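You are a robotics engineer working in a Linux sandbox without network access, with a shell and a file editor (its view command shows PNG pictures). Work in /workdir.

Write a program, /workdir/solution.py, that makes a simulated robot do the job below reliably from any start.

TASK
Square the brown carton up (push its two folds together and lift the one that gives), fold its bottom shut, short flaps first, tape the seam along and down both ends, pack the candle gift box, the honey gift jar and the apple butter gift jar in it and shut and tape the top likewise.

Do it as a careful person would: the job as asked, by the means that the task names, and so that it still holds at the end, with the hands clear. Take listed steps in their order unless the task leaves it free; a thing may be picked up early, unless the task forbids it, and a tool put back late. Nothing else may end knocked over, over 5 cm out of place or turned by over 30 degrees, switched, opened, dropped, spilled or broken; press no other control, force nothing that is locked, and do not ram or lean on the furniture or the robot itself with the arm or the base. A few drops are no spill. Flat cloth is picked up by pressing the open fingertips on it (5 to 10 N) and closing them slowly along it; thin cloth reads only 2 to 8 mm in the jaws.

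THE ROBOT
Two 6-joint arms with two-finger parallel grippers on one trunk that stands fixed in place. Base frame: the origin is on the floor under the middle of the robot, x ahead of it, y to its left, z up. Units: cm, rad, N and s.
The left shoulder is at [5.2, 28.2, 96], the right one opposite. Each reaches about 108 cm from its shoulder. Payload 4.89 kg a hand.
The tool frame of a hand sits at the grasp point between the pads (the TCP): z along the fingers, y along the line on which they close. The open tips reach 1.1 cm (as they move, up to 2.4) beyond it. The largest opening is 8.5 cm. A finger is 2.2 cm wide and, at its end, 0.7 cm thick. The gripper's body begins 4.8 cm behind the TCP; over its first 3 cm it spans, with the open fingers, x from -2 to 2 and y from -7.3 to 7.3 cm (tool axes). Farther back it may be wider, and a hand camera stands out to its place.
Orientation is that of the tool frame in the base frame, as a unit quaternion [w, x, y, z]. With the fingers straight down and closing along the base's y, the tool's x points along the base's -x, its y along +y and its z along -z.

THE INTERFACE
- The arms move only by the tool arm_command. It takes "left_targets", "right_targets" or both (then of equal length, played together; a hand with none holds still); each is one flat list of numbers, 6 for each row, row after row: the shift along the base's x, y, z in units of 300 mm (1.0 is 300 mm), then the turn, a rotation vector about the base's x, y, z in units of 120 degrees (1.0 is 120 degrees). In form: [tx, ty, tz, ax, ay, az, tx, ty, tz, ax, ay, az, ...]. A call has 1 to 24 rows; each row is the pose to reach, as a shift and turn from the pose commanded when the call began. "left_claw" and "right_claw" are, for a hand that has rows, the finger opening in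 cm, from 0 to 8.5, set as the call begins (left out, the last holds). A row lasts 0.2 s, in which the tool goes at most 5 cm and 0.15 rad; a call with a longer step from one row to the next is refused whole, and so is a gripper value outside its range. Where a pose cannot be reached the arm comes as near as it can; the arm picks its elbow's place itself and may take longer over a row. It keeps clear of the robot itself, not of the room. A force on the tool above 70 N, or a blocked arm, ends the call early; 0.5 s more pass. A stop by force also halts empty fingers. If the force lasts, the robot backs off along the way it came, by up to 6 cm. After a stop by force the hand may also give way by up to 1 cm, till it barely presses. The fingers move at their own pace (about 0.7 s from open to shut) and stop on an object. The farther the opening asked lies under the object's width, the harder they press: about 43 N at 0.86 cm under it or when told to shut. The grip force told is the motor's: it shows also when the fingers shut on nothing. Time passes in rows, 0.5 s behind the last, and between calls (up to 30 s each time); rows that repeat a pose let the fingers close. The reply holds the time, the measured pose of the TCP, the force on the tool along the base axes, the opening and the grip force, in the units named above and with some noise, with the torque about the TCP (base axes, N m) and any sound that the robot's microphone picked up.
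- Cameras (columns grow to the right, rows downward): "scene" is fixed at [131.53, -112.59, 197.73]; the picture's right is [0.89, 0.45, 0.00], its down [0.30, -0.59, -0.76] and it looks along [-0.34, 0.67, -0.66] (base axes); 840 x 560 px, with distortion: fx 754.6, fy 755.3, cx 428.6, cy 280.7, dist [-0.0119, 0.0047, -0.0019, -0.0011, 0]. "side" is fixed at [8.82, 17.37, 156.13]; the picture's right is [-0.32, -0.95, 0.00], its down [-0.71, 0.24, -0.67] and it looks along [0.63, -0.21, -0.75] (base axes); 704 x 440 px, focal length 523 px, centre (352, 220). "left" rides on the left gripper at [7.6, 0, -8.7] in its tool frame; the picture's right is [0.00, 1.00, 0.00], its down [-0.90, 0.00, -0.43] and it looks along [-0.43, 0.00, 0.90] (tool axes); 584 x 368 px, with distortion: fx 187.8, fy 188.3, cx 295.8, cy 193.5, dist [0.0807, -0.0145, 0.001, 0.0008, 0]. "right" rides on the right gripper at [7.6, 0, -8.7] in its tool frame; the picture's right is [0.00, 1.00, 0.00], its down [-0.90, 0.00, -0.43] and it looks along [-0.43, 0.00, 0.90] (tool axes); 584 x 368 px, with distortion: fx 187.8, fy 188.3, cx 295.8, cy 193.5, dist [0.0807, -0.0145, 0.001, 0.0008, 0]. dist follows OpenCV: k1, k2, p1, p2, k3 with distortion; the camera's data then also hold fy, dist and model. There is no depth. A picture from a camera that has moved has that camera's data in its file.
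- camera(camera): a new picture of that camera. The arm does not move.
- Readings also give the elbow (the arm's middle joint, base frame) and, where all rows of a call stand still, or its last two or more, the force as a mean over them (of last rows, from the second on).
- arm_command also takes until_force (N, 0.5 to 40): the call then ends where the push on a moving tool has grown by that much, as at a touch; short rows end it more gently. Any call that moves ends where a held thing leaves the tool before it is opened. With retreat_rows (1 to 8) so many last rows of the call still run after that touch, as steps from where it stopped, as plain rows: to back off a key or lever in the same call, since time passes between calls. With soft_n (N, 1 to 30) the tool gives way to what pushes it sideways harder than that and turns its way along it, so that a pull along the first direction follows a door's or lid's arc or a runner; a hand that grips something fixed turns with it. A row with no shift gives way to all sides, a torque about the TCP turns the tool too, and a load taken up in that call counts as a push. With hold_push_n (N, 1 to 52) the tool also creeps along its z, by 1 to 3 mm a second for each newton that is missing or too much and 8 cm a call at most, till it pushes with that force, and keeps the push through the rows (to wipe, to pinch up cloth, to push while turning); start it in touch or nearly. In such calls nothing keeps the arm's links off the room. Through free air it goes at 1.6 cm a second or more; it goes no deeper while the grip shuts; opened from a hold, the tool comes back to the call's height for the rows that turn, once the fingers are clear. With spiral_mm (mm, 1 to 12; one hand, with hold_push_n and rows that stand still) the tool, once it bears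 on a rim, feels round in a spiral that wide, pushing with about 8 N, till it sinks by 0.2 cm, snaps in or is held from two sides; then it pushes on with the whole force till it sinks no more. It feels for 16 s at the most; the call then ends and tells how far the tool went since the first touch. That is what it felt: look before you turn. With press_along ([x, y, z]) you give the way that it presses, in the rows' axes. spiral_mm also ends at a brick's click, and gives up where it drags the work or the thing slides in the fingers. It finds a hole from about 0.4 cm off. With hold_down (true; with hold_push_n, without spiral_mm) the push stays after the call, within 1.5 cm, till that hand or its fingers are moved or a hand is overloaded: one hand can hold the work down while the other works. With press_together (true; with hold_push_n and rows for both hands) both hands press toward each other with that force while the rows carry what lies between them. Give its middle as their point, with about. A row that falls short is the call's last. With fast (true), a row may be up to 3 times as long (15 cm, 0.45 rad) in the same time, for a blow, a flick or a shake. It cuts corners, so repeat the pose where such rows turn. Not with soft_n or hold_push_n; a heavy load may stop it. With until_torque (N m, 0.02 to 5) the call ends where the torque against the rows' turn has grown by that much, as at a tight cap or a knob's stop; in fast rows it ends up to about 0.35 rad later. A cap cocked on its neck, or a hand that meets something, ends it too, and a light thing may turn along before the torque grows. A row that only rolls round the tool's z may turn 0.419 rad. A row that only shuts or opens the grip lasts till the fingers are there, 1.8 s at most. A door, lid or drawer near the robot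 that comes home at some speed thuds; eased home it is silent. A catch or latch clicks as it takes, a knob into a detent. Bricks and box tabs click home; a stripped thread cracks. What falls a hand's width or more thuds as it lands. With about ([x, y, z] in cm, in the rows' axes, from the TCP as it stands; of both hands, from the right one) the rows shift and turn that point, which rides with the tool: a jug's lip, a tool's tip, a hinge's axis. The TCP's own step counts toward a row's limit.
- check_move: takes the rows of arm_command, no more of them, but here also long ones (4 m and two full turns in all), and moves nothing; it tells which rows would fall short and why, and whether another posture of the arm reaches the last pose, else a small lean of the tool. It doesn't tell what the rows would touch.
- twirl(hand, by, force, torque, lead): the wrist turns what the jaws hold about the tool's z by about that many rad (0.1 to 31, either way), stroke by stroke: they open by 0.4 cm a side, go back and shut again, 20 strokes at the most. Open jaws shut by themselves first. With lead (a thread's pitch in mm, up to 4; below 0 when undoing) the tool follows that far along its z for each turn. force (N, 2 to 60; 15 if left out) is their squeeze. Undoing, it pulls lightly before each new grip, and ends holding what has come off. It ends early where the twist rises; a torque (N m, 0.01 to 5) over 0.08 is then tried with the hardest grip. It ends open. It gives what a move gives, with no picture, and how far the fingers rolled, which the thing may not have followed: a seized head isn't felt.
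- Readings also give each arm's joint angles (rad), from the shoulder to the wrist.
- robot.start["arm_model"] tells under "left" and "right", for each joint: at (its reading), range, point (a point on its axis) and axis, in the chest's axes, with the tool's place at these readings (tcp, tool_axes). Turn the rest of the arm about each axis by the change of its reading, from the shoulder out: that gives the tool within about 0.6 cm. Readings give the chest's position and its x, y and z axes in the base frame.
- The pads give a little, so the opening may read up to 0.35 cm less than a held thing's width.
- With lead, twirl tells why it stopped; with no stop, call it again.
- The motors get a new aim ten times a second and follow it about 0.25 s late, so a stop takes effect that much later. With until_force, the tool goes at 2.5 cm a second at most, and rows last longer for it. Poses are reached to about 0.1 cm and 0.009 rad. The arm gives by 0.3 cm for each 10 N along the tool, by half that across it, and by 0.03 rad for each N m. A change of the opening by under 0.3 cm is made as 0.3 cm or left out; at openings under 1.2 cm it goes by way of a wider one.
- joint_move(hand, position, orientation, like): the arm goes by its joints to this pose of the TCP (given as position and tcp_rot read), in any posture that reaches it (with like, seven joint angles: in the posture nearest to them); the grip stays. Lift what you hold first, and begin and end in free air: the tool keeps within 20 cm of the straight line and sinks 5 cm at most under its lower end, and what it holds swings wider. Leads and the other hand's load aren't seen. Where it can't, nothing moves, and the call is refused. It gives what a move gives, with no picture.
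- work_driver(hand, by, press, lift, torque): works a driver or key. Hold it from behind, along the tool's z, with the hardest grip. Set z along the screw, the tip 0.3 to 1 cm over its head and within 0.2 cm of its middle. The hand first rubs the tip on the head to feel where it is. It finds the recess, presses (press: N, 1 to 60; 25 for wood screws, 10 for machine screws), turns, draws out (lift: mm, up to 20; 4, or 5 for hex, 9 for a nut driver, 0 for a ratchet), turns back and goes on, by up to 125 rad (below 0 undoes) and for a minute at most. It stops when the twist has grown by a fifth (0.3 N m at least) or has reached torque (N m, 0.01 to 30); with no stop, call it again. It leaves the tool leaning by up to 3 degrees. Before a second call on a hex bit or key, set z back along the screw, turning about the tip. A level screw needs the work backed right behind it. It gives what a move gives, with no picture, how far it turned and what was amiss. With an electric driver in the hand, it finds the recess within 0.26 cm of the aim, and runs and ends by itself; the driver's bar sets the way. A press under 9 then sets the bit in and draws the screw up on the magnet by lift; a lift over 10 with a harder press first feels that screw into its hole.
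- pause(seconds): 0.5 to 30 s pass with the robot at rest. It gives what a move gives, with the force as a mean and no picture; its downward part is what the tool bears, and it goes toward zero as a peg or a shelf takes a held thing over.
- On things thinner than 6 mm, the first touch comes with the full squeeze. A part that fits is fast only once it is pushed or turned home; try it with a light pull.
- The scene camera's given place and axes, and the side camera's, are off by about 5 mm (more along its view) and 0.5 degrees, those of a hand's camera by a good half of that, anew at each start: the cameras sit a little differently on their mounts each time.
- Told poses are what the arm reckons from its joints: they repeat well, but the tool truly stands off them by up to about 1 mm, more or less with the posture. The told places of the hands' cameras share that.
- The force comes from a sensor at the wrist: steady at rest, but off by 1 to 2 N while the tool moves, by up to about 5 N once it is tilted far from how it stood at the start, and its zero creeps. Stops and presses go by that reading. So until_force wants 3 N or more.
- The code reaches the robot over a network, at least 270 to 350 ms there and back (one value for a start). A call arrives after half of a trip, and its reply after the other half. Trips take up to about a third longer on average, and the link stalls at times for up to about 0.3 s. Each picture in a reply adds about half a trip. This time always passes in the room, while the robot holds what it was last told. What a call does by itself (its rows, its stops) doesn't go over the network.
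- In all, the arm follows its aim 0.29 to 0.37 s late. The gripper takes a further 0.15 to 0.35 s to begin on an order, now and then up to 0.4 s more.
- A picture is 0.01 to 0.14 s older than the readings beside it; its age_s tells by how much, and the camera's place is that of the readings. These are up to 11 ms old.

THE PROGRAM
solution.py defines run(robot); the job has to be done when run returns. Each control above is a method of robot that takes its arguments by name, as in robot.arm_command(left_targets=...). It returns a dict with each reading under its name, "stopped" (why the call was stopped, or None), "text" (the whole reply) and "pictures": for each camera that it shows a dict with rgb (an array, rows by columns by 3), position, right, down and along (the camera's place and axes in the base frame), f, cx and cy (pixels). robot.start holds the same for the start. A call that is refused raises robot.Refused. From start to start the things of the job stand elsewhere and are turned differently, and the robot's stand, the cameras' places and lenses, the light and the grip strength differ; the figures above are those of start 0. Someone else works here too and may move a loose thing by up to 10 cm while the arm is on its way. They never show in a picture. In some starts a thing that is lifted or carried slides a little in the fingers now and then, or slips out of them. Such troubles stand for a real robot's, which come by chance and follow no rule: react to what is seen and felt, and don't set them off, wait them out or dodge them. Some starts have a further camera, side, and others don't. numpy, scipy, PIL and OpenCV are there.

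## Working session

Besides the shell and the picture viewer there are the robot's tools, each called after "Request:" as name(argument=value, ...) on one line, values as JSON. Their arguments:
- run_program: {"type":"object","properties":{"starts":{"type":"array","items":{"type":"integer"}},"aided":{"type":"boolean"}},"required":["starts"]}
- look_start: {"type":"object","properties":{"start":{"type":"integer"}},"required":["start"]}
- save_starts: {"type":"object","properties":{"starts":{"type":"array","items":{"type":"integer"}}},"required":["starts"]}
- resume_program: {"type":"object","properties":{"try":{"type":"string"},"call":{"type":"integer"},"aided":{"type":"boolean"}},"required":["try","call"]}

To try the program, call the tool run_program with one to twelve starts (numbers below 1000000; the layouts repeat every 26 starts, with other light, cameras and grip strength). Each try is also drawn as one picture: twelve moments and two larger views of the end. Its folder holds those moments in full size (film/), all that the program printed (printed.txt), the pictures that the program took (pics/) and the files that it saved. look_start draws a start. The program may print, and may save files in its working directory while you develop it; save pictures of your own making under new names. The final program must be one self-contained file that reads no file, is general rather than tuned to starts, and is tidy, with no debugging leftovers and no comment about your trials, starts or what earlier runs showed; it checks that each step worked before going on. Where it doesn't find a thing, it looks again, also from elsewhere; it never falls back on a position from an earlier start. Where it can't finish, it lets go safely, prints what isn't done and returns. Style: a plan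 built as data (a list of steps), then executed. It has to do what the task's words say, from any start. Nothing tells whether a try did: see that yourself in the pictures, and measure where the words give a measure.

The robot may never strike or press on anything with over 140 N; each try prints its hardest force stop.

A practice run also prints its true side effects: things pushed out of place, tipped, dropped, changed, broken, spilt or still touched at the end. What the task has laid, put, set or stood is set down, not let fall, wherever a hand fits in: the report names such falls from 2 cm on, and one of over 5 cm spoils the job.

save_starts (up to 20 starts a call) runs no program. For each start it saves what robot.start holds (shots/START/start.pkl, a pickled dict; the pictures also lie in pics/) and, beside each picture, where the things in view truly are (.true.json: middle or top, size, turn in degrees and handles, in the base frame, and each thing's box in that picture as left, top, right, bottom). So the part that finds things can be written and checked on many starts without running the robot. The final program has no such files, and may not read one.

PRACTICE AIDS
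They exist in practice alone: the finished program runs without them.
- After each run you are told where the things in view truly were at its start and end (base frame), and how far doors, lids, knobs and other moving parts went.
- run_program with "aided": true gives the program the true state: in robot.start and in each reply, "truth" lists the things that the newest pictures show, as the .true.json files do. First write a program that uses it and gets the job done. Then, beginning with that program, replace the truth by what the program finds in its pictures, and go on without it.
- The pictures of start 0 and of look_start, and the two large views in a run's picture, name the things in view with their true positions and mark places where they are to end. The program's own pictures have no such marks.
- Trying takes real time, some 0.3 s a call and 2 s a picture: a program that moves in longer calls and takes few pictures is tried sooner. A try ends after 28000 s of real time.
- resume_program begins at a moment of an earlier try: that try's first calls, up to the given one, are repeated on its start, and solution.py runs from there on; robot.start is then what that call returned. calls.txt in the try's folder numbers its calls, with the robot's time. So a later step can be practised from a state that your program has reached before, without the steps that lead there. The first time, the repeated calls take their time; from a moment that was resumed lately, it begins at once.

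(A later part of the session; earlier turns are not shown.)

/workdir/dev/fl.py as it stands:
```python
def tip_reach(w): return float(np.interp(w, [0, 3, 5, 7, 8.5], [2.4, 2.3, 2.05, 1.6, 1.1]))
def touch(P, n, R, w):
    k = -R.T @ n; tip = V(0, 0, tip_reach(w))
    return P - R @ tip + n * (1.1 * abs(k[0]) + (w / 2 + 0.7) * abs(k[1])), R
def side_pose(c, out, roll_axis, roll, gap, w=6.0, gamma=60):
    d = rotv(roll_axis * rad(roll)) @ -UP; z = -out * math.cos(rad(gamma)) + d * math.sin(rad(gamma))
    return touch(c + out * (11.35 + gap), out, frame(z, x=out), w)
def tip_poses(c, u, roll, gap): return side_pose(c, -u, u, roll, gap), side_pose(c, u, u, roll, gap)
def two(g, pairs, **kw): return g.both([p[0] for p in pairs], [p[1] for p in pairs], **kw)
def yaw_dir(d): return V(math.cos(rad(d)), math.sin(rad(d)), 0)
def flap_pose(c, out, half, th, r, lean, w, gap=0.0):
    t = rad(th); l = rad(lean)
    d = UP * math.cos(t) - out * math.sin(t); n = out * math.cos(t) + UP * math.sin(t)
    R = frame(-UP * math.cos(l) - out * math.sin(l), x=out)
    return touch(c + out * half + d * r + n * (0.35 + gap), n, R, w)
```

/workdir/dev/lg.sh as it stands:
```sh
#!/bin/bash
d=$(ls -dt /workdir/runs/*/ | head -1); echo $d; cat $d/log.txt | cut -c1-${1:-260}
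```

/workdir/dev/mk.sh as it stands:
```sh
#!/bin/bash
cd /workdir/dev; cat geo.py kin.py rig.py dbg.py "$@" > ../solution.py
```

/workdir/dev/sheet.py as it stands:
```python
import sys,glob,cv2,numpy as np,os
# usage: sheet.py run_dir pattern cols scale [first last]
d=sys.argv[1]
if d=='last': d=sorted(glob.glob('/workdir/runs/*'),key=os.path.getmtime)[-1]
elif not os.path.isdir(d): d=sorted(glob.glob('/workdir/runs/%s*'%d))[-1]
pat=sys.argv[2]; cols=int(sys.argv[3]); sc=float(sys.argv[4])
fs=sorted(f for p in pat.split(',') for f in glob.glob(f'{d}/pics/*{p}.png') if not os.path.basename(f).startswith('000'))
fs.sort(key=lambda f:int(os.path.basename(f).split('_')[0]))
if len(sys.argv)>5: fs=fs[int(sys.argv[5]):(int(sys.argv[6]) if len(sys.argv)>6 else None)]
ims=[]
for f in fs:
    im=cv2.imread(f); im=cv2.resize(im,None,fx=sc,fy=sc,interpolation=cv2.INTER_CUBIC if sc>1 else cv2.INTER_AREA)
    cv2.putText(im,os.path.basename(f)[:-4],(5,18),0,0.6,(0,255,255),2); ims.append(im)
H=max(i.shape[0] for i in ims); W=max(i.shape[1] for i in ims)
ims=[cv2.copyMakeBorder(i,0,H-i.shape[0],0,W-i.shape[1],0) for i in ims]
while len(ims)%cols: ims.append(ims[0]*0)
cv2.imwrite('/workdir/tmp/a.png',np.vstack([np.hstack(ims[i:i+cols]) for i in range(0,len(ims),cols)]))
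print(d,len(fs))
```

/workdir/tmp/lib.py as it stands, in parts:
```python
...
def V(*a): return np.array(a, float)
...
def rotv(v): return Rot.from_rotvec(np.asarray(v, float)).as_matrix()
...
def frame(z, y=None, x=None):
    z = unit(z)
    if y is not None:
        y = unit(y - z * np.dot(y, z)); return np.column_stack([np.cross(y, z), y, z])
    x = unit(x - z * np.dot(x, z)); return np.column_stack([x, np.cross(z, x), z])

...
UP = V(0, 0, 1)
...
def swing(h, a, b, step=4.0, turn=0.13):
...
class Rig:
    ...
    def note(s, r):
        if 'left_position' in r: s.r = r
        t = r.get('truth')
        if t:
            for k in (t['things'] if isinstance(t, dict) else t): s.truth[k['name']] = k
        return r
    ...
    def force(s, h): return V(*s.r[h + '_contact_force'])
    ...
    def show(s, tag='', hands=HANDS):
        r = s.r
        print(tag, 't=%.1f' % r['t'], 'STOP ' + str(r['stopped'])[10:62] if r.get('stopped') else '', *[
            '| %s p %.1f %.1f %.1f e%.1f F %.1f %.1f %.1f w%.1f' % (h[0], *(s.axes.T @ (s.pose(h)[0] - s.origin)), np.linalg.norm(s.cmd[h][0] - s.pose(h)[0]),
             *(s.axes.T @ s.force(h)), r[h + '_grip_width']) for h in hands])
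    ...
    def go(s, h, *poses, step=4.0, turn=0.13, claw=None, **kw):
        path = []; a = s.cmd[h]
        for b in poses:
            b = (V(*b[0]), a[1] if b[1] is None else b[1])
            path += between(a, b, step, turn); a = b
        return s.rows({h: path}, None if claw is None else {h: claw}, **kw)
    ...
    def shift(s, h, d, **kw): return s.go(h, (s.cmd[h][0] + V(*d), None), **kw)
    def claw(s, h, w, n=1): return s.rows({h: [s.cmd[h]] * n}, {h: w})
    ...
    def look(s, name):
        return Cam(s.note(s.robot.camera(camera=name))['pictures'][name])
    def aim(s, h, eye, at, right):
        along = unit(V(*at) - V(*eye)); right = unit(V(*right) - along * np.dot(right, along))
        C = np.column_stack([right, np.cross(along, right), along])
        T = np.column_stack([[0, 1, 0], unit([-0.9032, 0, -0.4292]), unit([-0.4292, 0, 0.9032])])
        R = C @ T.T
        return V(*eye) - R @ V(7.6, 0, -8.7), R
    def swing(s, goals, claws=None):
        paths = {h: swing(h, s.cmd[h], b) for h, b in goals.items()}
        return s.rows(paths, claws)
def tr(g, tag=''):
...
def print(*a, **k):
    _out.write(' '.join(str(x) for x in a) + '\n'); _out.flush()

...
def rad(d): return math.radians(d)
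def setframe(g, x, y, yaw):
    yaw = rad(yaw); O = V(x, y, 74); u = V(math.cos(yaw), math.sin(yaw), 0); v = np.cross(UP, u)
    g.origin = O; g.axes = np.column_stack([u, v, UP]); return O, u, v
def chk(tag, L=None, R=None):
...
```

Request:
resume_program(try="041_start18", call=178, aided=true)

```text
start 18: the program ran to its end; ended at 575 s after 51 calls; force stops 0; side effects: gift candles was dropped, not set down; gift honey was dropped, not set down; candle gift box was let fall 6 cm into its place; honey gift jar was let fall 5 cm into its place; apple butter gift jar was let fall 4 cm into its place; picture: runs/042_start18/film.png
truly, at the start (base frame, cm): brown carton middle [72.0, -9.8, 74.2], turned -39.0 degrees; candle gift box middle [52.3, 15.0, 75.6], turned 80.0 degrees; brown carton inside top [68.8, -13.6, 81.8], turned -39.0 degrees; honey gift jar middle [37.5, 8.6, 77.0], turned 74.0 degrees; apple butter gift jar middle [46.7, 2.0, 77.0], turned -151.0 degrees; brown carton left bottom flap middle [63.6, -14.5, 74.8], turned to 0.0 degrees (shut 90.0, open 0.0); brown carton front bottom flap middle [66.0, -17.0, 74.2], turned to 0.0 degrees (shut 90.0, open 0.0); brown carton left top flap middle [75.0, -0.6, 74.8], turned to 0.0 degrees (shut 90.0, open 0.0); brown carton back bottom flap middle [77.6, -26.5, 75.1], turned to 0.0 degrees (shut 90.0, open 0.0); brown carton front top flap middle [77.9, -2.5, 74.2], turned to 0.0 degrees (shut 90.0, open 0.0); brown carton left wall middle [69.3, -7.5, 74.8], turned to 2.0 degrees (shut 90.0, open 0.0); brown carton right bottom flap middle [80.6, -28.5, 74.4], turned to -0.0 degrees (shut 90.0, open 0.0); leaflet middle [102.3, 16.4, 87.3], turned -49.0 degrees
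truly, at the end (base frame, cm): brown carton middle [75.1, 3.2, 79.7], turned -46.0 degrees; candle gift box middle [72.6, -4.6, 76.3], turned 40.0 degrees; brown carton inside top [69.6, -2.1, 74.8], turned -46.0 degrees; honey gift jar middle [70.8, 1.6, 77.6], turned 64.0 degrees; apple butter gift jar middle [66.1, -3.4, 77.6], turned -150.0 degrees; brown carton back top flap middle [64.1, -7.3, 89.1], turned to 1.5 degrees (shut 90.0, open 0.0); brown carton left top flap middle [61.9, 6.0, 88.7], turned to -0.0 degrees (shut 90.0, open 0.0); brown carton front top flap middle [75.1, 3.2, 89.1], turned to 0.9 degrees (shut 90.0, open 0.0); brown carton right top flap middle [77.4, -10.2, 88.7], turned to -0.0 degrees (shut 90.0, open 0.0); brown carton back wall middle [64.1, -7.4, 79.8], turned to 90.1 degrees (shut 90.0, open 0.0); brown carton left wall middle [61.9, 6.0, 79.7], turned to 89.9 degrees (shut 90.0, open 0.0); brown carton right wall middle [77.3, -10.2, 79.7], turned to 89.9 degrees (shut 90.0, open 0.0); brown carton left bottom flap middle [64.5, 3.2, 74.6], turned to 89.7 degrees (shut 90.0, open 0.0); brown carton back bottom flap middle [66.8, -4.8, 74.2], turned to 90.0 degrees (shut 90.0, open 0.0); brown carton front bottom flap middle [72.4, 0.6, 74.2], turned to 89.9 degrees (shut 90.0, open 0.0); brown carton right bottom flap middle [74.7, -7.4, 74.6], turned to 89.7 degrees (shut 90.0, open 0.0)
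truly, parts that move: brown carton left bottom flap turns from 90 (shut) to 0 (open) degrees: 0 at the start, 0 to 89.9 on the way, 89.7 at the end; brown carton front bottom flap turns from 90 (shut) to 0 (open) degrees: 0 at the start, 0 to 90.2 on the way, 89.9 at the end; brown carton left top flap turns from 90 (shut) to 0 (open) degrees: 0 at the start, 0 to 0 on the way, -0 at the end; brown carton back bottom flap turns from 90 (shut) to 0 (open) degrees: 0 at the start, 0 to 90.3 on the way, 90 at the end; brown carton front top flap turns from 90 (shut) to 0 (open) degrees: 0 at the start, 0 to 1.1 on the way, 0.9 at the end; brown carton left wall turns from 90 (shut) to 0 (open) degrees: 2 at the start, 2 to 89.9 on the way, 89.9 at the end; brown carton right bottom flap turns from 90 (shut) to 0 (open) degrees: -0 at the start, -0 to 90 on the way, 89.7 at the end; brown carton right wall turns from 90 (shut) to 0 (open) degrees: 89.9 at the start, 89.9 to 89.9 on the way, 89.9 at the end
```

```bash
cd /workdir/dev; ./lg.sh 200; python3 sheet.py last left 4 0.75
```

```text
/workdir/runs/042_start18/
candle t=487.8  | l p -26.0 1.9 2.5 e0.1 F 0.4 -0.5 0.6 w4.8
9.7
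up t=490.7  | l p -26.1 1.8 25.5 e0.1 F 0.7 -0.1 -1.6 w4.8
[ 0.5  0.  -2.2]
   chk candle l q[0.4 1.  1.1 2.  1.6 1.2] reach 11.3 low 6.8
down t=502.8 STOP  row 8 (left hand): the force on the tool changed by | l p 3.4 2.9 10.5 e0.0 F 0.8 -0.5 0.4 w4.8
out t=508.1  | l p 3.3 3.0 25.3 e0.1 F 0.7 -0.4 -0.4 w5.7
   T  wall 89.9 bot 90 90 90 90 top -0 -0 1 1 c [75.1, 3.2, 79.7] -46.0 90 
[('candle', [72.0, -4.0, 76.3], 7), ('honey ', [37.5, 8.6, 77.0], 0), ('apple ', [46.7, 2.0, 77.0], 0)]
honey t=518.1  | l p -30.0 -15.6 4.6 e0.1 F 1.8 -2.3 4.3 w5.3
17.0
up t=521.1  | l p -30.1 -15.6 27.6 e0.1 F 0.7 -0.4 -3.0 w5.3
[ 0.6  2.1 -7.3]
   chk honey l q[0.4 0.8 1.3 2.1 1.6 1.1] reach 17.3 low 8.8
down t=533.9 STOP  row 12 (left hand): the force on the tool changed b | l p -2.9 3.0 10.5 e0.0 F 1.3 -0.2 -1.4 w5.3
out t=539.4  | l p -2.9 3.0 27.3 e0.1 F 1.0 -0.1 0.2 w6.3
   T  wall 89.9 bot 90 90 90 90 top -0 -0 1 1 c [75.2, 3.2, 79.7] -46.0 90 
[('candle', [72.6, -4.5, 76.3], 0), ('honey ', [70.8, 1.6, 77.6], 5), ('apple ', [46.7, 2.0, 77.0], 0)]
apple t=553.7  | l p -18.9 -13.6 4.6 e0.1 F 0.8 -0.5 0.6 w5.4
20.4
up t=556.7  | l p -18.9 -13.6 27.6 e0.1 F 0.7 0.3 -2.8 w5.4
[ 0.5  0.6 -3.4]
   chk apple l q[ 0.5  0.8  1.4  2.2  1.6 -1.9] reach 18.5 low 8.8
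down t=568.6 STOP  row 12 (left hand): the force on the tool changed b | l p -2.9 -3.1 10.5 e0.0 F 0.6 -0.1 -0.1 w5.4
out t=574.1  | l p -2.9 -2.9 27.4 e0.1 F 1.0 -0.5 -0.3 w6.3
   T  wall 89.9 bot 90 90 90 90 top -0 -0 1 2 c [75.1, 3.2, 79.7] -46.0 90 
[('candle', [72.6, -4.6, 76.3], 0), ('honey ', [70.8, 1.6, 77.6], 5), ('apple ', [66.1, -3.4, 77.6], 5)]
/workdir/runs/042_start18 15
```

View /workdir/tmp/a.png

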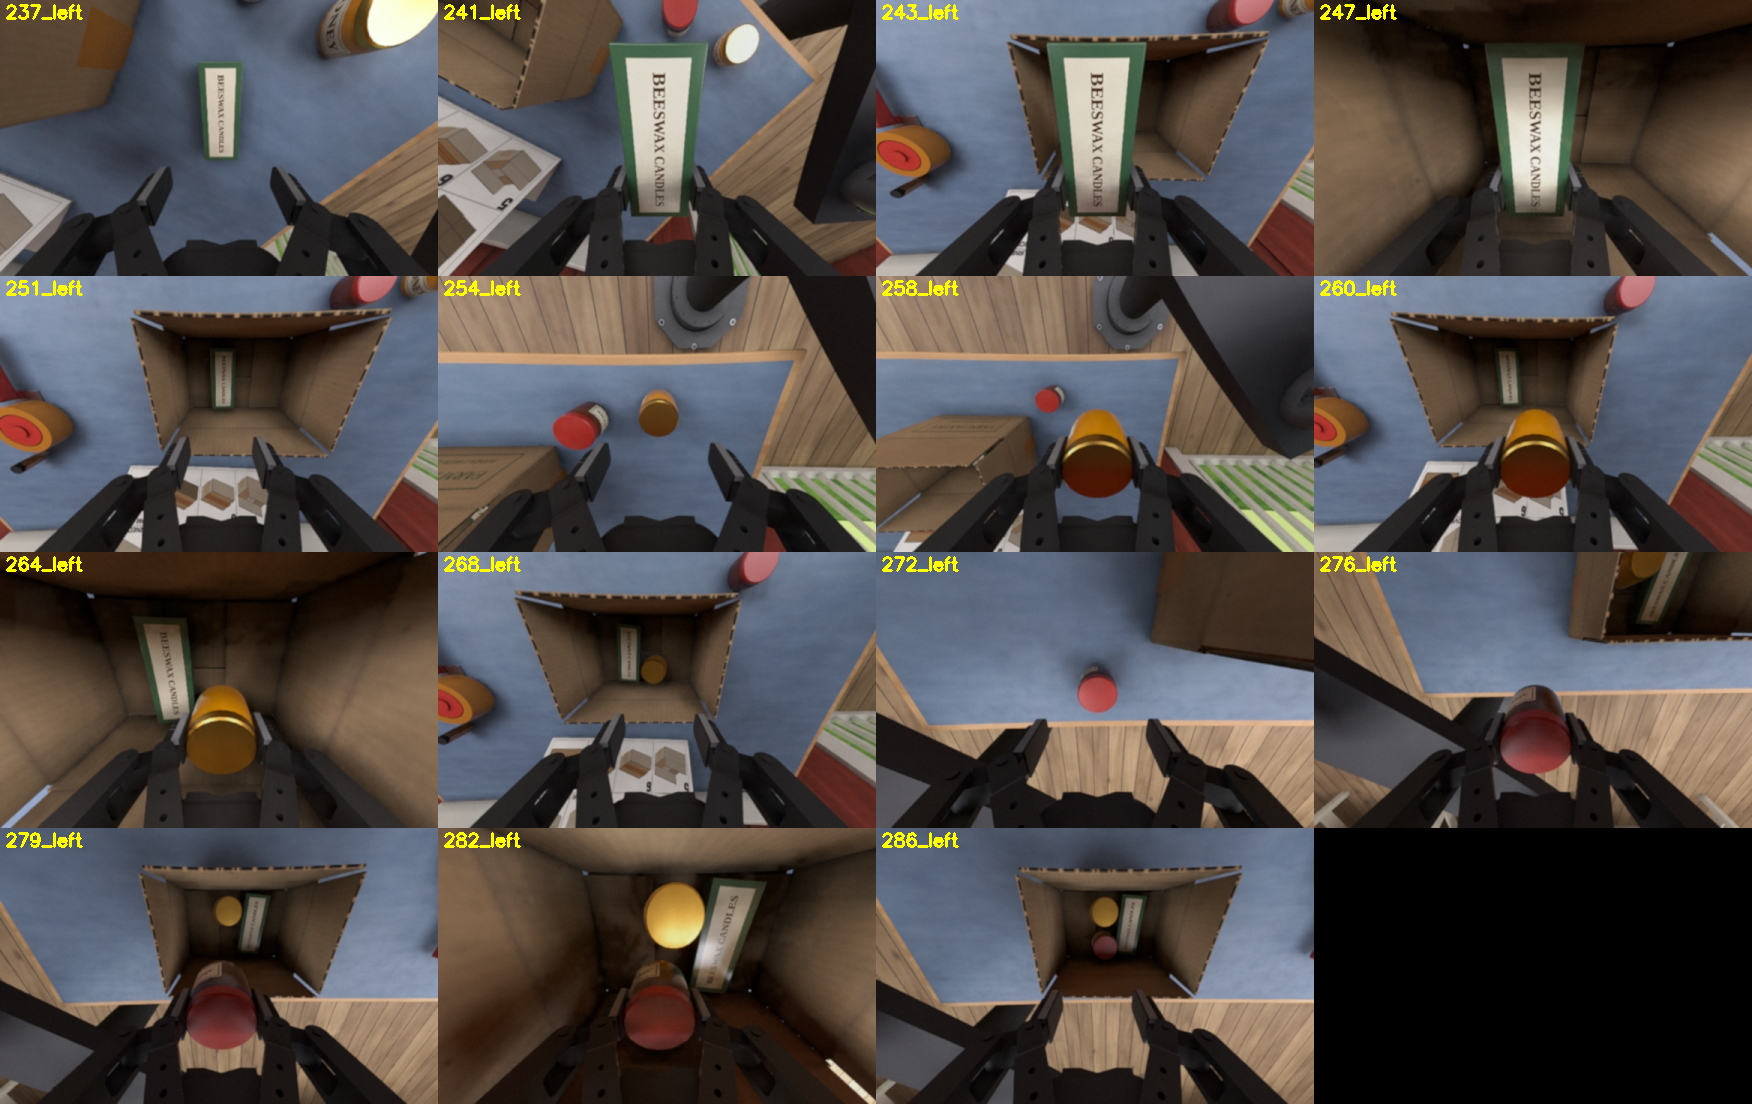

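```bash
cd /workdir/dev; cat > e19.py <<'E'
def run(robot):
    g = Rig(robot); O, u, v = setframe(g, 69.6, -2.1, -46)
    h = 'left'; R = frame(-UP, x=v)
    g.claw(h, 5.4)
    for off in (-4.6, -4.0, -3.5, -2.5, -2.0, -1.0):
        q = O + v * off + u * 0
        g.go(h, (q + UP * 18, R)); g.note(robot.pause(seconds=0.5)); f0 = g.force(h); t0 = V(*g.r[h + '_ft_torque'])
        g.go(h, (q + UP * 9.0, R), step=0.4, until_force=3); 
        g.shift(h, (0, 0, -0.25)); g.note(robot.pause(seconds=0.5)); g.show(off, (h,))
        print('      dF', np.round(g.axes.T @ (g.force(h) - f0), 1), 'dT', np.round(g.axes.T @ (V(*g.r[h + '_ft_torque']) - t0), 2))
        g.go(h, (q + UP * 18, R)); g.look(h); tr(g)
    q = O - v * 3
    g.go(h, (q + UP * 24, R), claw=0); g.go(h, (O + v * 4 + UP * 24, frame(-UP, x=-u)), (O + v * 4 + UP * 19, None))
    for k in range(6):
        g.shift(h, v * (2.6 if k == 0 else 0.7), step=0.4); g.show(k, (h,)); tr(g)
    g.shift(h, UP * 10)
    P = g.aim('right', V(70, -25, 115), V(65, 5, 115), (1, 0, 0)); chk('r', None, P)
    g.go('left', (V(65, 5, 108), frame(-UP, x=V(1, 0, 0))), claw=5.4)
    g.swing({'right': P}); g.look('right')
    g.go('left', (V(65, 5, 108), frame(-UP, x=V(0, -1, 0)))); g.look('right')
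E
./mk.sh st.py fl.py gun.py e19.py; tail -1 ../runs/042_start18/calls.txt
```

```text
229 575.0 s camera
```

Request:
resume_program(try="042_start18", call=229, aided=true)

```text
start 18: the program crashed; ended at 674 s after 55 calls; force stops 0; side effects: gift candles was dropped, not set down; gift honey was dropped, not set down; candle gift box was let fall 6 cm into its place; honey gift jar was let fall 5 cm into its place; apple butter gift jar was let fall 4 cm into its place; picture: runs/043_start18/film.png
truly, at the start (base frame, cm): brown carton middle [72.0, -9.8, 74.2], turned -39.0 degrees; candle gift box middle [52.3, 15.0, 75.6], turned 80.0 degrees; brown carton inside top [68.8, -13.6, 81.8], turned -39.0 degrees; honey gift jar middle [37.5, 8.6, 77.0], turned 74.0 degrees; apple butter gift jar middle [46.7, 2.0, 77.0], turned -151.0 degrees; brown carton left bottom flap middle [63.6, -14.5, 74.8], turned to 0.0 degrees (shut 90.0, open 0.0); brown carton front bottom flap middle [66.0, -17.0, 74.2], turned to 0.0 degrees (shut 90.0, open 0.0); brown carton left top flap middle [75.0, -0.6, 74.8], turned to 0.0 degrees (shut 90.0, open 0.0); brown carton back bottom flap middle [77.6, -26.5, 75.1], turned to 0.0 degrees (shut 90.0, open 0.0); brown carton front top flap middle [77.9, -2.5, 74.2], turned to 0.0 degrees (shut 90.0, open 0.0); brown carton left wall middle [69.3, -7.5, 74.8], turned to 2.0 degrees (shut 90.0, open 0.0); brown carton right bottom flap middle [80.6, -28.5, 74.4], turned to -0.0 degrees (shut 90.0, open 0.0); leaflet middle [102.3, 16.4, 87.3], turned -49.0 degrees
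truly, at the end (base frame, cm): brown carton middle [77.4, 5.5, 79.7], turned -44.0 degrees; candle gift box middle [75.3, -2.5, 76.3], turned 42.0 degrees; honey gift jar middle [73.1, 3.7, 77.6], turned 67.0 degrees; apple butter gift jar middle [68.6, -1.5, 77.6], turned -147.0 degrees; brown carton left top flap middle [64.0, 7.7, 88.7], turned to -0.0 degrees (shut 90.0, open 0.0); brown carton back top flap middle [66.9, -5.6, 89.1], turned to 1.4 degrees (shut 90.0, open 0.0); brown carton front top flap middle [77.5, 5.5, 89.1], turned to -1.0 degrees (shut 90.0, open 0.0); brown carton right top flap middle [80.2, -7.8, 88.7], turned to -0.0 degrees (shut 90.0, open 0.0); brown carton left wall middle [64.0, 7.6, 79.7], turned to 89.9 degrees (shut 90.0, open 0.0); brown carton back wall middle [66.8, -5.6, 79.8], turned to 90.1 degrees (shut 90.0, open 0.0); brown carton left bottom flap middle [66.8, 5.0, 74.5], turned to 89.7 degrees (shut 90.0, open 0.0); brown carton right wall middle [80.2, -7.8, 79.7], turned to 89.9 degrees (shut 90.0, open 0.0); brown carton back bottom flap middle [69.4, -2.9, 74.2], turned to 89.9 degrees (shut 90.0, open 0.0); brown carton front bottom flap middle [74.8, 2.7, 74.2], turned to 89.9 degrees (shut 90.0, open 0.0); brown carton right bottom flap middle [77.4, -5.2, 74.6], turned to 89.7 degrees (shut 90.0, open 0.0); red tape gun middle [107.5, -30.3, 76.9], turned 43.0 degrees
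truly, parts that move: brown carton left bottom flap turns from 90 (shut) to 0 (open) degrees: 0 at the start, 0 to 89.9 on the way, 89.7 at the end; brown carton front bottom flap turns from 90 (shut) to 0 (open) degrees: 0 at the start, 0 to 90.2 on the way, 89.9 at the end; brown carton left top flap turns from 90 (shut) to 0 (open) degrees: 0 at the start, 0 to 0 on the way, -0 at the end; brown carton back bottom flap turns from 90 (shut) to 0 (open) degrees: 0 at the start, 0 to 90.2 on the way, 89.9 at the end; brown carton front top flap turns from 90 (shut) to 0 (open) degrees: 0 at the start, -6.2 to 1.1 on the way, -1 at the end; brown carton left wall turns from 90 (shut) to 0 (open) degrees: 2 at the start, 2 to 89.9 on the way, 89.9 at the end; brown carton right bottom flap turns from 90 (shut) to 0 (open) degrees: -0 at the start, -0 to 89.9 on the way, 89.7 at the end; brown carton right top flap turns from 90 (shut) to 0 (open) degrees: -0 at the start, -0 to -0 on the way, -0 at the end
Traceback (most recent call last):
  File "solution.py", line 323, in run
    g.swing({'right': P}); g.look('right')
    ~~~~~~~^^^^^^^^^^^^^^
  File "solution.py", line 186, in swing
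    return s.rows(paths, claws)
           ~~~~~~^^^^^^^^^^^^^^
  File "solution.py", line 143, in rows
    r = s.note(s.robot.arm_command(**args))
               ~~~~~~~~~~~~~~~~~~~^^^^^^^^
Refused: row 1 steps farther than a row can; nothing moved
```

```bash
cd /workdir/dev; ./lg.sh 200; python3 sheet.py last right 2 1.5
```

```text
/workdir/runs/043_start18/
-4.6 t=587.8  | l p 0.0 -4.6 8.7 e0.0 F 0.9 -0.8 2.1 w5.4
      dF [ 0.4 -0.5  1.8] dT [0.03 0.05 0.  ]
   T  wall 89.9 bot 90 90 90? 90 top -0 -0 1 2 c [75.1, 3.2, 79.7] -46.0 90 
-4.0 t=599.9  | l p 0.1 -4.0 10.5 e0.2 F 0.3 -1.3 4.2 w5.4
      dF [-0.3 -0.3  3.5] dT [-0.12  0.   -0.01]
   T  wall 89.9 bot 90 90 90 90 top -0 -0 1 2 c [75.1, 3.2, 79.7] -46.0 90 
-3.5 t=612.0  | l p -0.0 -3.5 10.5 e0.2 F -0.8 -1.6 4.4 w5.4
      dF [-1.3 -0.   4.2] dT [-0.22 -0.07 -0.02]
   T  wall 89.9 bot 90 90 90 90 top -0 -0 1 1 c [75.1, 3.2, 79.7] -46.0 90 
-2.5 t=624.0  | l p 0.0 -2.4 10.5 e0.2 F 0.2 -1.6 4.0 w5.4
      dF [-0.7 -0.4  3.8] dT [-0.15 -0.11  0.01]
   T  wall 89.9 bot 90 90 90 90 top -0 -0 1 1 c [75.1, 3.2, 79.7] -46.0 90 
-2.0 t=636.0  | l p 0.0 -2.1 10.5 e0.2 F -0.1 -0.6 4.1 w5.4
      dF [-0.6  0.5  4.3] dT [-0.28 -0.01  0.02]
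   T  wall 89.9 bot 90 90 90 90 top -0 -0 1 1 c [75.1, 3.2, 79.7] -46.0 90 
-1.0 t=648.2  | l p 0.0 -0.9 10.5 e0.2 F 0.5 -0.1 2.7 w5.4
      dF [-0.   0.8  2.8] dT [0.15 0.01 0.  ]
   T  wall 89.9 bot 90 90 90 90 top -0 -0 1 1 c [75.1, 3.2, 79.7] -46.0 90 
0 t=657.9  | l p -0.0 6.5 19.0 e0.1 F -0.2 -2.8 0.1 w0.0
   T  wall 89.9 bot 90 90 90 90 top -0 -0 -2 1 c [75.1, 3.2, 79.7] -46.0 90 
1 t=659.2  | l p -0.1 7.2 19.0 e0.1 F -0.1 -3.9 0.6 w0.0
   T  wall 89.9 bot 90 90 90 90 top -0 -0 -6 1 c [75.3, 3.4, 79.7] -45.0 90 
2 t=660.6  | l p -0.1 8.0 19.0 e0.1 F 1.1 -3.9 0.3 w0.0
   T  wall 89.9 bot 90 90 90 90 top -0 -0 -6 1 c [75.8, 3.9, 79.7] -43.0 90 
3 t=661.9  | l p -0.0 8.6 19.0 e0.1 F 0.8 -3.7 1.1 w0.0
   T  wall 89.9 bot 90 90 90 90 top -0 -0 -6 1 c [76.3, 4.4, 79.7] -45.0 90 
4 t=663.3  | l p -0.0 9.3 19.1 e0.2 F 0.9 -3.7 1.7 w0.0
   T  wall 89.9 bot 90 90 90 90 top -0 -0 -6 1 c [76.8, 4.8, 79.7] -44.0 90 
5 t=664.7  | l p -0.1 10.0 19.1 e0.1 F 0.3 -3.2 0.9 w0.0
   T  wall 89.9 bot 90 90 90 90 top -0 -0 -5 1 c [77.4, 5.5, 79.7] -44.0 90 
   chk r r q[-0.1  1.   0.9 -0.7  0.5 -1. ] reach 7.6 low 22.3
   !! ['right hand out of reach, approached as far as the arm can: row 7 (row 7: joint 3 at its end (1 is at the shoulder); short by 0.9 cm and 0.14 rad)']Traceback (most recent call last):
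  File "/workdir/dev/sheet.py", line 14, in <module>
    H=max(i.shape[0] for i in ims); W=max(i.shape[1] for i in ims)
ValueError: max() iterable argument is empty
```

View /workdir/tmp/a.png

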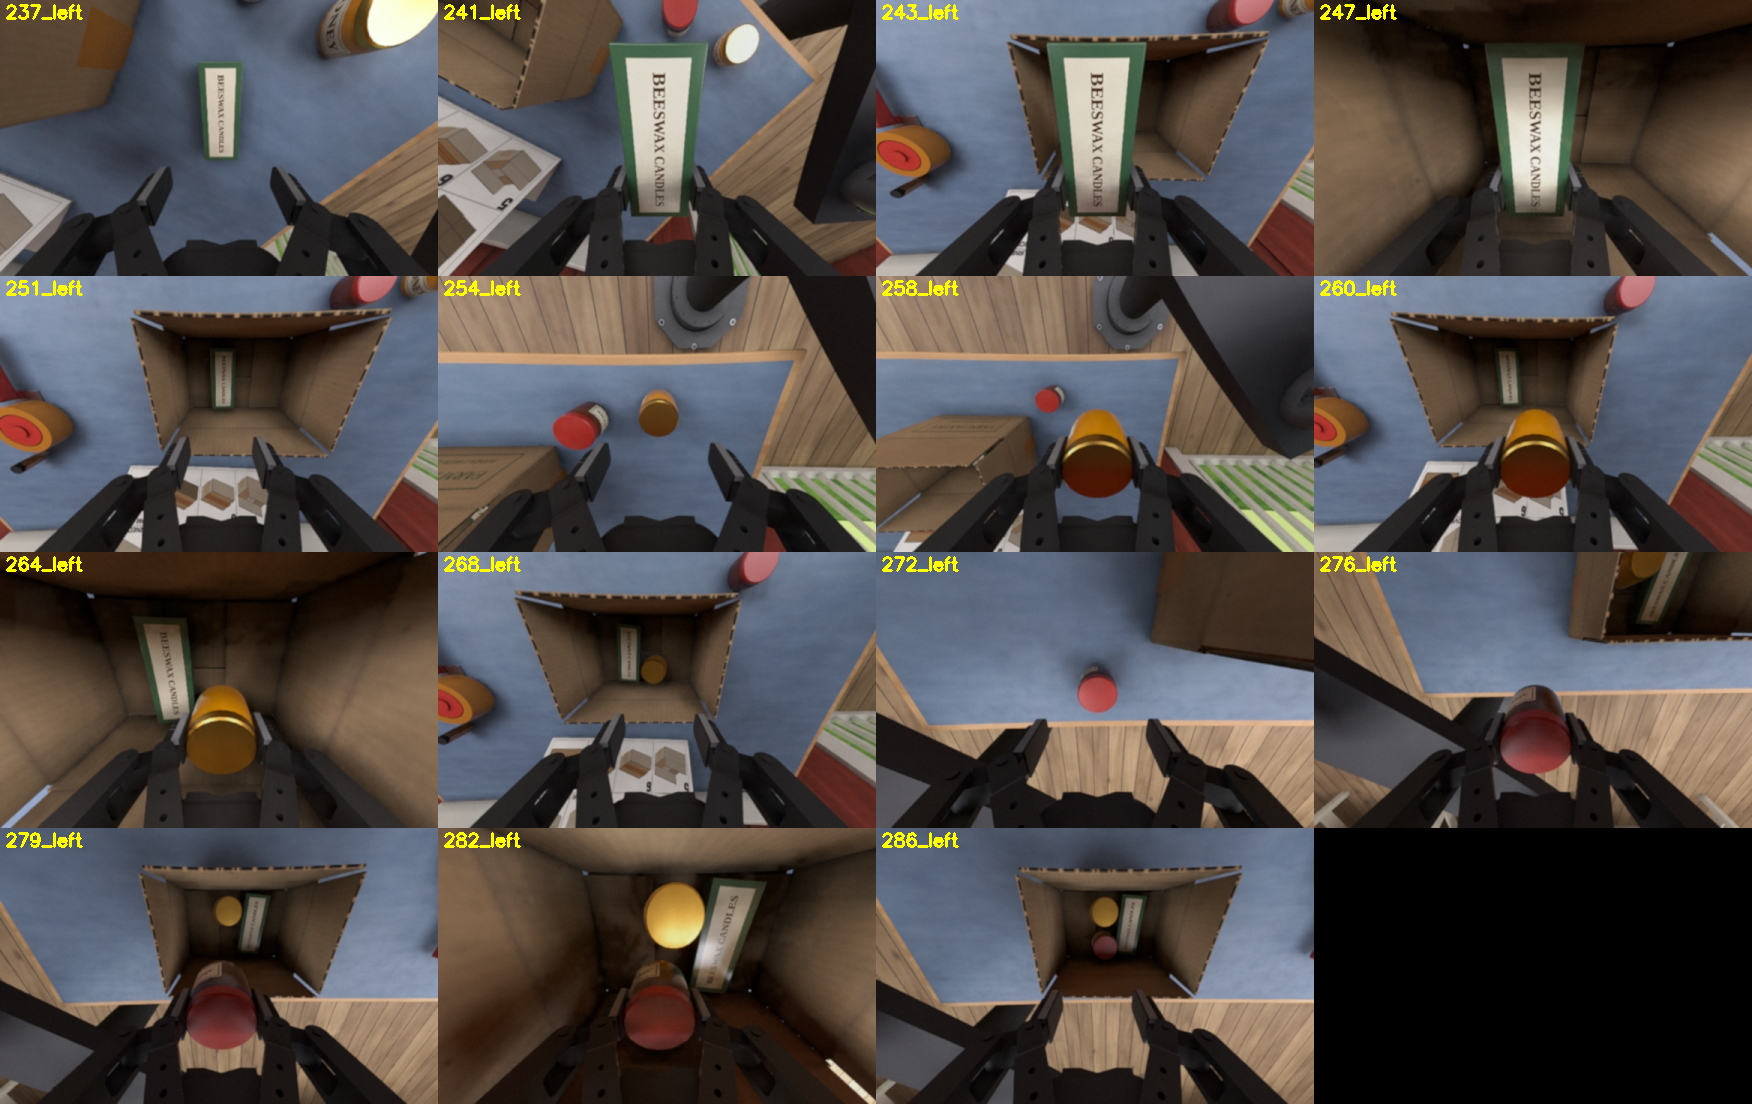

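```bash
cd /workdir/dev; cat > e20.py <<'E'
def run(robot):
    g = Rig(robot); O, u, v = setframe(g, 69.6, -2.1, -46)
    g.go('left', (V(50, 8, 112), None), claw=5.4)
    g.swing({'left': (V(50, 8, 112), frame(-UP, x=V(1, 0, 0.001)) @ rotv(V(0, 0, 0.3)))})
    P = g.aim('right', V(50, -14, 120), V(50, 8, 120), (1, 0, 0)); chk('r', None, P)
    P2 = g.aim('right', V(50, -14, 120), V(50, 8, 120), (-1, 0, 0)); chk('r', None, P2)
    g.go('right', (V(55, -30, 115), None))
    g.swing({'right': P}); g.look('right')
    g.go('left', (V(50, 8, 112), frame(-UP, x=V(1, 1, 0)))); g.look('right')
    g.go('left', (V(50, 8, 112), frame(-UP, x=V(0, 1, 0)))); g.look('right')
    g.go('left', (V(50, 8, 112), frame(-UP, x=V(-1, 0, 0)))); g.look('right'); g.look('scene')
E
./mk.sh st.py fl.py gun.py e20.py
```

```text
(no output)
```

Request:
resume_program(try="042_start18", call=229)

```text
start 18: the program ran to its end; ended at 602 s after 13 calls; force stops 0; side effects: gift candles was dropped, not set down; gift honey was dropped, not set down; candle gift box was let fall 6 cm into its place; honey gift jar was let fall 5 cm into its place; apple butter gift jar was let fall 4 cm into its place; picture: runs/044_start18/film.png
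truly, at the start (base frame, cm): brown carton middle [72.0, -9.8, 74.2], turned -39.0 degrees; candle gift box middle [52.3, 15.0, 75.6], turned 80.0 degrees; brown carton inside top [68.8, -13.6, 81.8], turned -39.0 degrees; honey gift jar middle [37.5, 8.6, 77.0], turned 74.0 degrees; apple butter gift jar middle [46.7, 2.0, 77.0], turned -151.0 degrees; brown carton left bottom flap middle [63.6, -14.5, 74.8], turned to 0.0 degrees (shut 90.0, open 0.0); brown carton front bottom flap middle [66.0, -17.0, 74.2], turned to 0.0 degrees (shut 90.0, open 0.0); brown carton left top flap middle [75.0, -0.6, 74.8], turned to 0.0 degrees (shut 90.0, open 0.0); brown carton back bottom flap middle [77.6, -26.5, 75.1], turned to 0.0 degrees (shut 90.0, open 0.0); brown carton front top flap middle [77.9, -2.5, 74.2], turned to 0.0 degrees (shut 90.0, open 0.0); brown carton left wall middle [69.3, -7.5, 74.8], turned to 2.0 degrees (shut 90.0, open 0.0); brown carton right bottom flap middle [80.6, -28.5, 74.4], turned to -0.0 degrees (shut 90.0, open 0.0); leaflet middle [102.3, 16.4, 87.3], turned -49.0 degrees
truly, at the end (base frame, cm): brown carton middle [75.1, 3.2, 79.7], turned -46.0 degrees; candle gift box middle [72.6, -4.6, 76.3], turned 40.0 degrees; brown carton inside top [69.6, -2.1, 74.8], turned -46.0 degrees; honey gift jar middle [70.8, 1.6, 77.6], turned 64.0 degrees; apple butter gift jar middle [66.1, -3.4, 77.6], turned -150.0 degrees; brown carton left top flap middle [61.9, 6.0, 88.7], turned to -0.0 degrees (shut 90.0, open 0.0); brown carton back top flap middle [64.1, -7.3, 89.1], turned to 1.5 degrees (shut 90.0, open 0.0); brown carton front top flap middle [75.1, 3.2, 89.1], turned to 0.9 degrees (shut 90.0, open 0.0); brown carton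 left wall middle [61.9, 6.0, 79.7], turned to 89.9 degrees (shut 90.0, open 0.0); brown carton back wall middle [64.1, -7.4, 79.8], turned to 90.1 degrees (shut 90.0, open 0.0); brown carton right top flap middle [77.4, -10.2, 88.7], turned to -0.0 degrees (shut 90.0, open 0.0); brown carton left bottom flap middle [64.5, 3.2, 74.6], turned to 89.7 degrees (shut 90.0, open 0.0); brown carton back bottom flap middle [66.8, -4.8, 74.2], turned to 90.0 degrees (shut 90.0, open 0.0); brown carton front bottom flap middle [72.4, 0.6, 74.2], turned to 89.9 degrees (shut 90.0, open 0.0)
truly, parts that move: brown carton left bottom flap turns from 90 (shut) to 0 (open) degrees: 0 at the start, 0 to 89.7 on the way, 89.7 at the end; brown carton front bottom flap turns from 90 (shut) to 0 (open) degrees: 0 at the start, 0 to 89.9 on the way, 89.9 at the end; brown carton left top flap turns from 90 (shut) to 0 (open) degrees: 0 at the start, 0 to 0 on the way, -0 at the end; brown carton back bottom flap turns from 90 (shut) to 0 (open) degrees: 0 at the start, 0 to 90 on the way, 90 at the end; brown carton front top flap turns from 90 (shut) to 0 (open) degrees: 0 at the start, 0 to 0.9 on the way, 0.9 at the end; brown carton left wall turns from 90 (shut) to 0 (open) degrees: 2 at the start, 2 to 89.9 on the way, 89.9 at the end; brown carton right bottom flap turns from 90 (shut) to 0 (open) degrees: -0 at the start, -0 to 89.7 on the way, 89.7 at the end; brown carton back top flap turns from 90 (shut) to 0 (open) degrees: 1.5 at the start, 1.5 to 1.5 on the way, 1.5 at the end
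```

```bash
cd /workdir/dev; ./lg.sh 200; python3 sheet.py last right 2 1.3
```

```text
/workdir/runs/044_start18/
   chk r r q[ 0.1  0.6  1.6 -1.   0.5 -1.8] reach 25.9 low 25.9
   chk r r q[ 0.1 -0.1  1.8  1.9  0.5 -1.4] reach 31.3 low 37.0
/workdir/runs/044_start18 4
```

View /workdir/tmp/a.png

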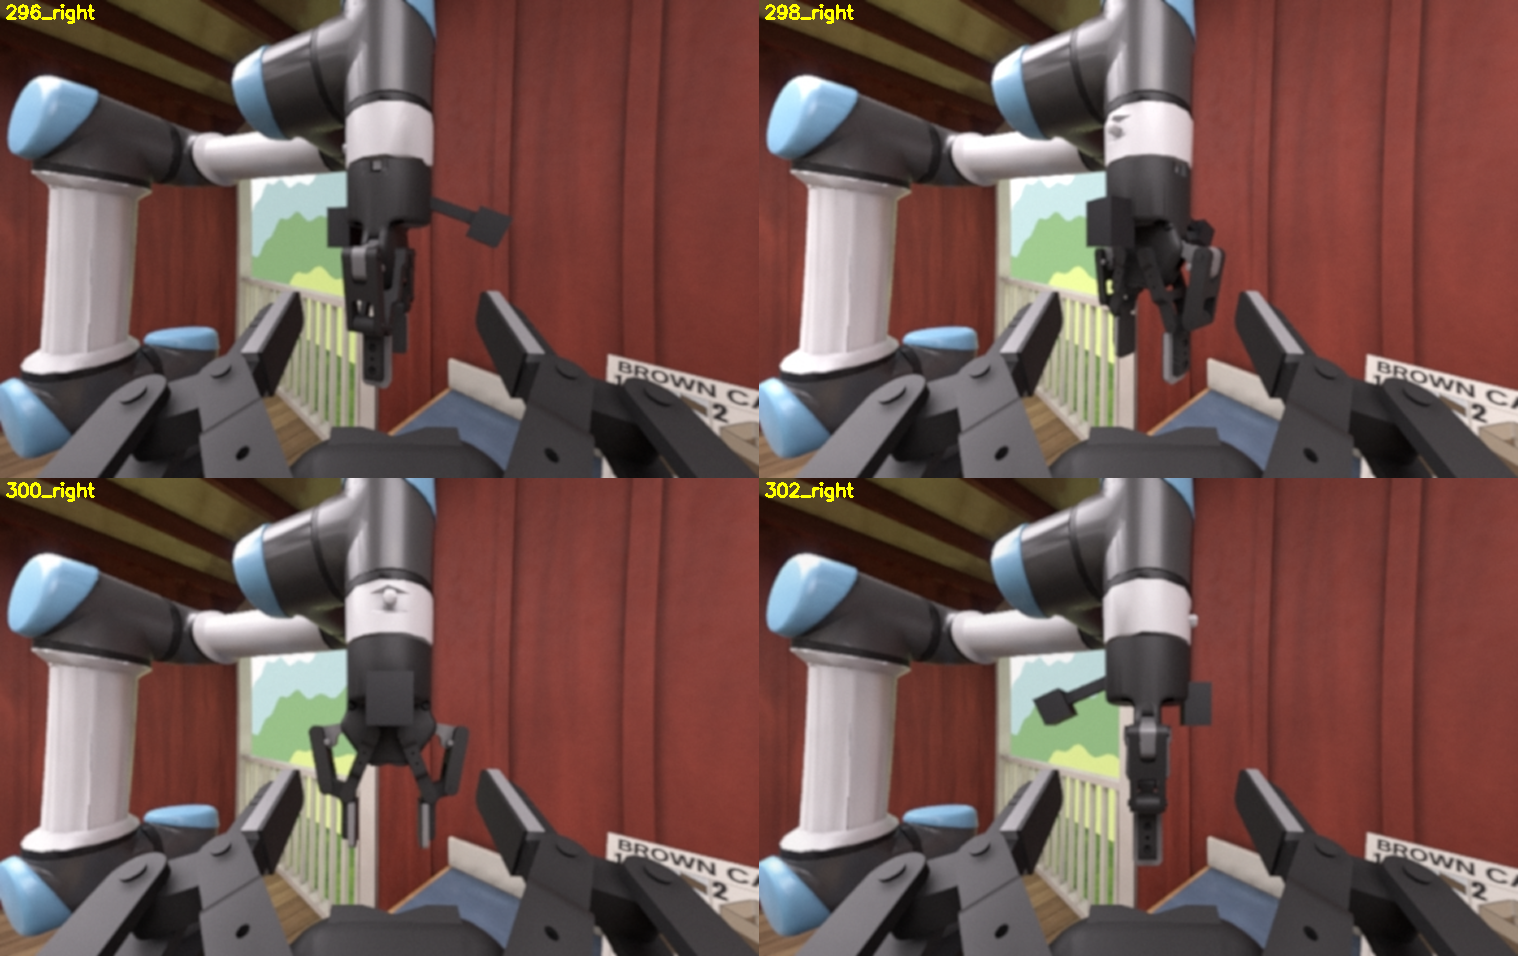

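```bash
cd /workdir/dev
cat > e21.py <<'E'
def run(robot):
    g = Rig(robot); O, u, v = setframe(g, 69.6, -2.1, -46)
    c = O + UP * 11.3
    def op(out, th, r=5.5, gap=0.0):
        t = rad(th); d = UP * math.cos(t) + out * math.sin(t); n = -out * math.cos(t) + UP * math.sin(t)
        return touch(c + out * 7.5 + d * r + n * gap, n, frame(-UP, x=out), 3)
    def lp(th, gap=0.0): return op(v, th, 5.5, gap), op(-v, th, 5.5, gap)
    up = lambda P, d: [(p + UP * d, R) for p, R in P]
    sh = lambda P: [(P[0][0] - u * 4, P[0][1]), (P[1][0] + u * 4, P[1][1])]
    chk(0, *sh(lp(0, 0.6)))
    a = up(sh(lp(0, 0.6)), 6)
    g.swing({'left': a[0]}, claws={'left': 3}); g.swing({'right': a[1]}, claws={'right': 3}); g.show()
    two(g, [sh(lp(0, 0.6))], step=1); g.show()
    for th in (3, 6, 10, 15, 20, 30, 45, 60):
        two(g, [sh(lp(th))], step=0.4); g.show(th); g.look('side'); tr(g)
        if abs(g.force('left') @ v) > 12: break
    g.look('scene')
    two(g, [sh(lp(0, 0.6))], step=0.6); g.show(); g.look('side'); tr(g)
E
./mk.sh st.py fl.py gun.py e21.py
```

```text
(no output)
```

Request:
resume_program(try="042_start18", call=229, aided=true)

```text
start 18: the program ran to its end; ended at 604 s after 22 calls; force stops 0; side effects: gift candles was dropped, not set down; gift honey was dropped, not set down; candle gift box was let fall 6 cm into its place; honey gift jar was let fall 5 cm into its place; apple butter gift jar was let fall 4 cm into its place; picture: runs/045_start18/film.png
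truly, at the start (base frame, cm): brown carton middle [72.0, -9.8, 74.2], turned -39.0 degrees; candle gift box middle [52.3, 15.0, 75.6], turned 80.0 degrees; brown carton inside top [68.8, -13.6, 81.8], turned -39.0 degrees; honey gift jar middle [37.5, 8.6, 77.0], turned 74.0 degrees; apple butter gift jar middle [46.7, 2.0, 77.0], turned -151.0 degrees; brown carton left bottom flap middle [63.6, -14.5, 74.8], turned to 0.0 degrees (shut 90.0, open 0.0); brown carton front bottom flap middle [66.0, -17.0, 74.2], turned to 0.0 degrees (shut 90.0, open 0.0); brown carton left top flap middle [75.0, -0.6, 74.8], turned to 0.0 degrees (shut 90.0, open 0.0); brown carton back bottom flap middle [77.6, -26.5, 75.1], turned to 0.0 degrees (shut 90.0, open 0.0); brown carton front top flap middle [77.9, -2.5, 74.2], turned to 0.0 degrees (shut 90.0, open 0.0); brown carton left wall middle [69.3, -7.5, 74.8], turned to 2.0 degrees (shut 90.0, open 0.0); brown carton right bottom flap middle [80.6, -28.5, 74.4], turned to -0.0 degrees (shut 90.0, open 0.0); leaflet middle [102.3, 16.4, 87.3], turned -49.0 degrees
truly, at the end (base frame, cm): brown carton middle [75.2, 3.2, 79.7], turned -47.0 degrees; candle gift box middle [72.6, -4.7, 76.3], turned 39.0 degrees; brown carton inside top [69.6, -2.1, 74.8], turned -47.0 degrees; honey gift jar middle [70.8, 1.6, 77.6], turned 63.0 degrees; apple butter gift jar middle [66.0, -3.4, 77.6], turned -151.0 degrees; brown carton front top flap middle [76.6, 4.5, 88.6], turned to -30.0 degrees (shut 90.0, open 0.0); brown carton back top flap middle [62.6, -8.6, 88.6], turned to -29.6 degrees (shut 90.0, open 0.0); brown carton left top flap middle [61.9, 6.1, 88.7], turned to -0.0 degrees (shut 90.0, open 0.0); brown carton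 right top flap middle [77.2, -10.3, 88.7], turned to -0.0 degrees (shut 90.0, open 0.0); brown carton back wall middle [64.0, -7.3, 79.7], turned to 90.1 degrees (shut 90.0, open 0.0); brown carton left wall middle [61.9, 6.1, 79.7], turned to 89.9 degrees (shut 90.0, open 0.0); brown carton right wall middle [77.2, -10.3, 79.7], turned to 89.9 degrees (shut 90.0, open 0.0); brown carton front bottom flap middle [72.4, 0.5, 74.2], turned to 90.0 degrees (shut 90.0, open 0.0); brown carton back bottom flap middle [66.8, -4.7, 74.2], turned to 90.0 degrees (shut 90.0, open 0.0); brown carton left bottom flap middle [64.6, 3.3, 74.5], turned to 89.7 degrees (shut 90.0, open 0.0); brown carton right bottom flap middle [74.6, -7.5, 74.5], turned to 89.7 degrees (shut 90.0, open 0.0)
truly, parts that move: brown carton left bottom flap turns from 90 (shut) to 0 (open) degrees: 0 at the start, 0 to 89.7 on the way, 89.7 at the end; brown carton front bottom flap turns from 90 (shut) to 0 (open) degrees: 0 at the start, 0 to 90 on the way, 90 at the end; brown carton left top flap turns from 90 (shut) to 0 (open) degrees: 0 at the start, 0 to 0 on the way, -0 at the end; brown carton back bottom flap turns from 90 (shut) to 0 (open) degrees: 0 at the start, 0 to 90 on the way, 90 at the end; brown carton front top flap turns from 90 (shut) to 0 (open) degrees: 0 at the start, -59.6 to 0.9 on the way, -30 at the end; brown carton left wall turns from 90 (shut) to 0 (open) degrees: 2 at the start, 2 to 89.9 on the way, 89.9 at the end; brown carton right bottom flap turns from 90 (shut) to 0 (open) degrees: -0 at the start, -0 to 89.7 on the way, 89.7 at the end; brown carton back top flap turns from 90 (shut) to 0 (open) degrees: 1.5 at the start, -58.9 to 1.5 on the way, -29.6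 at the end
```

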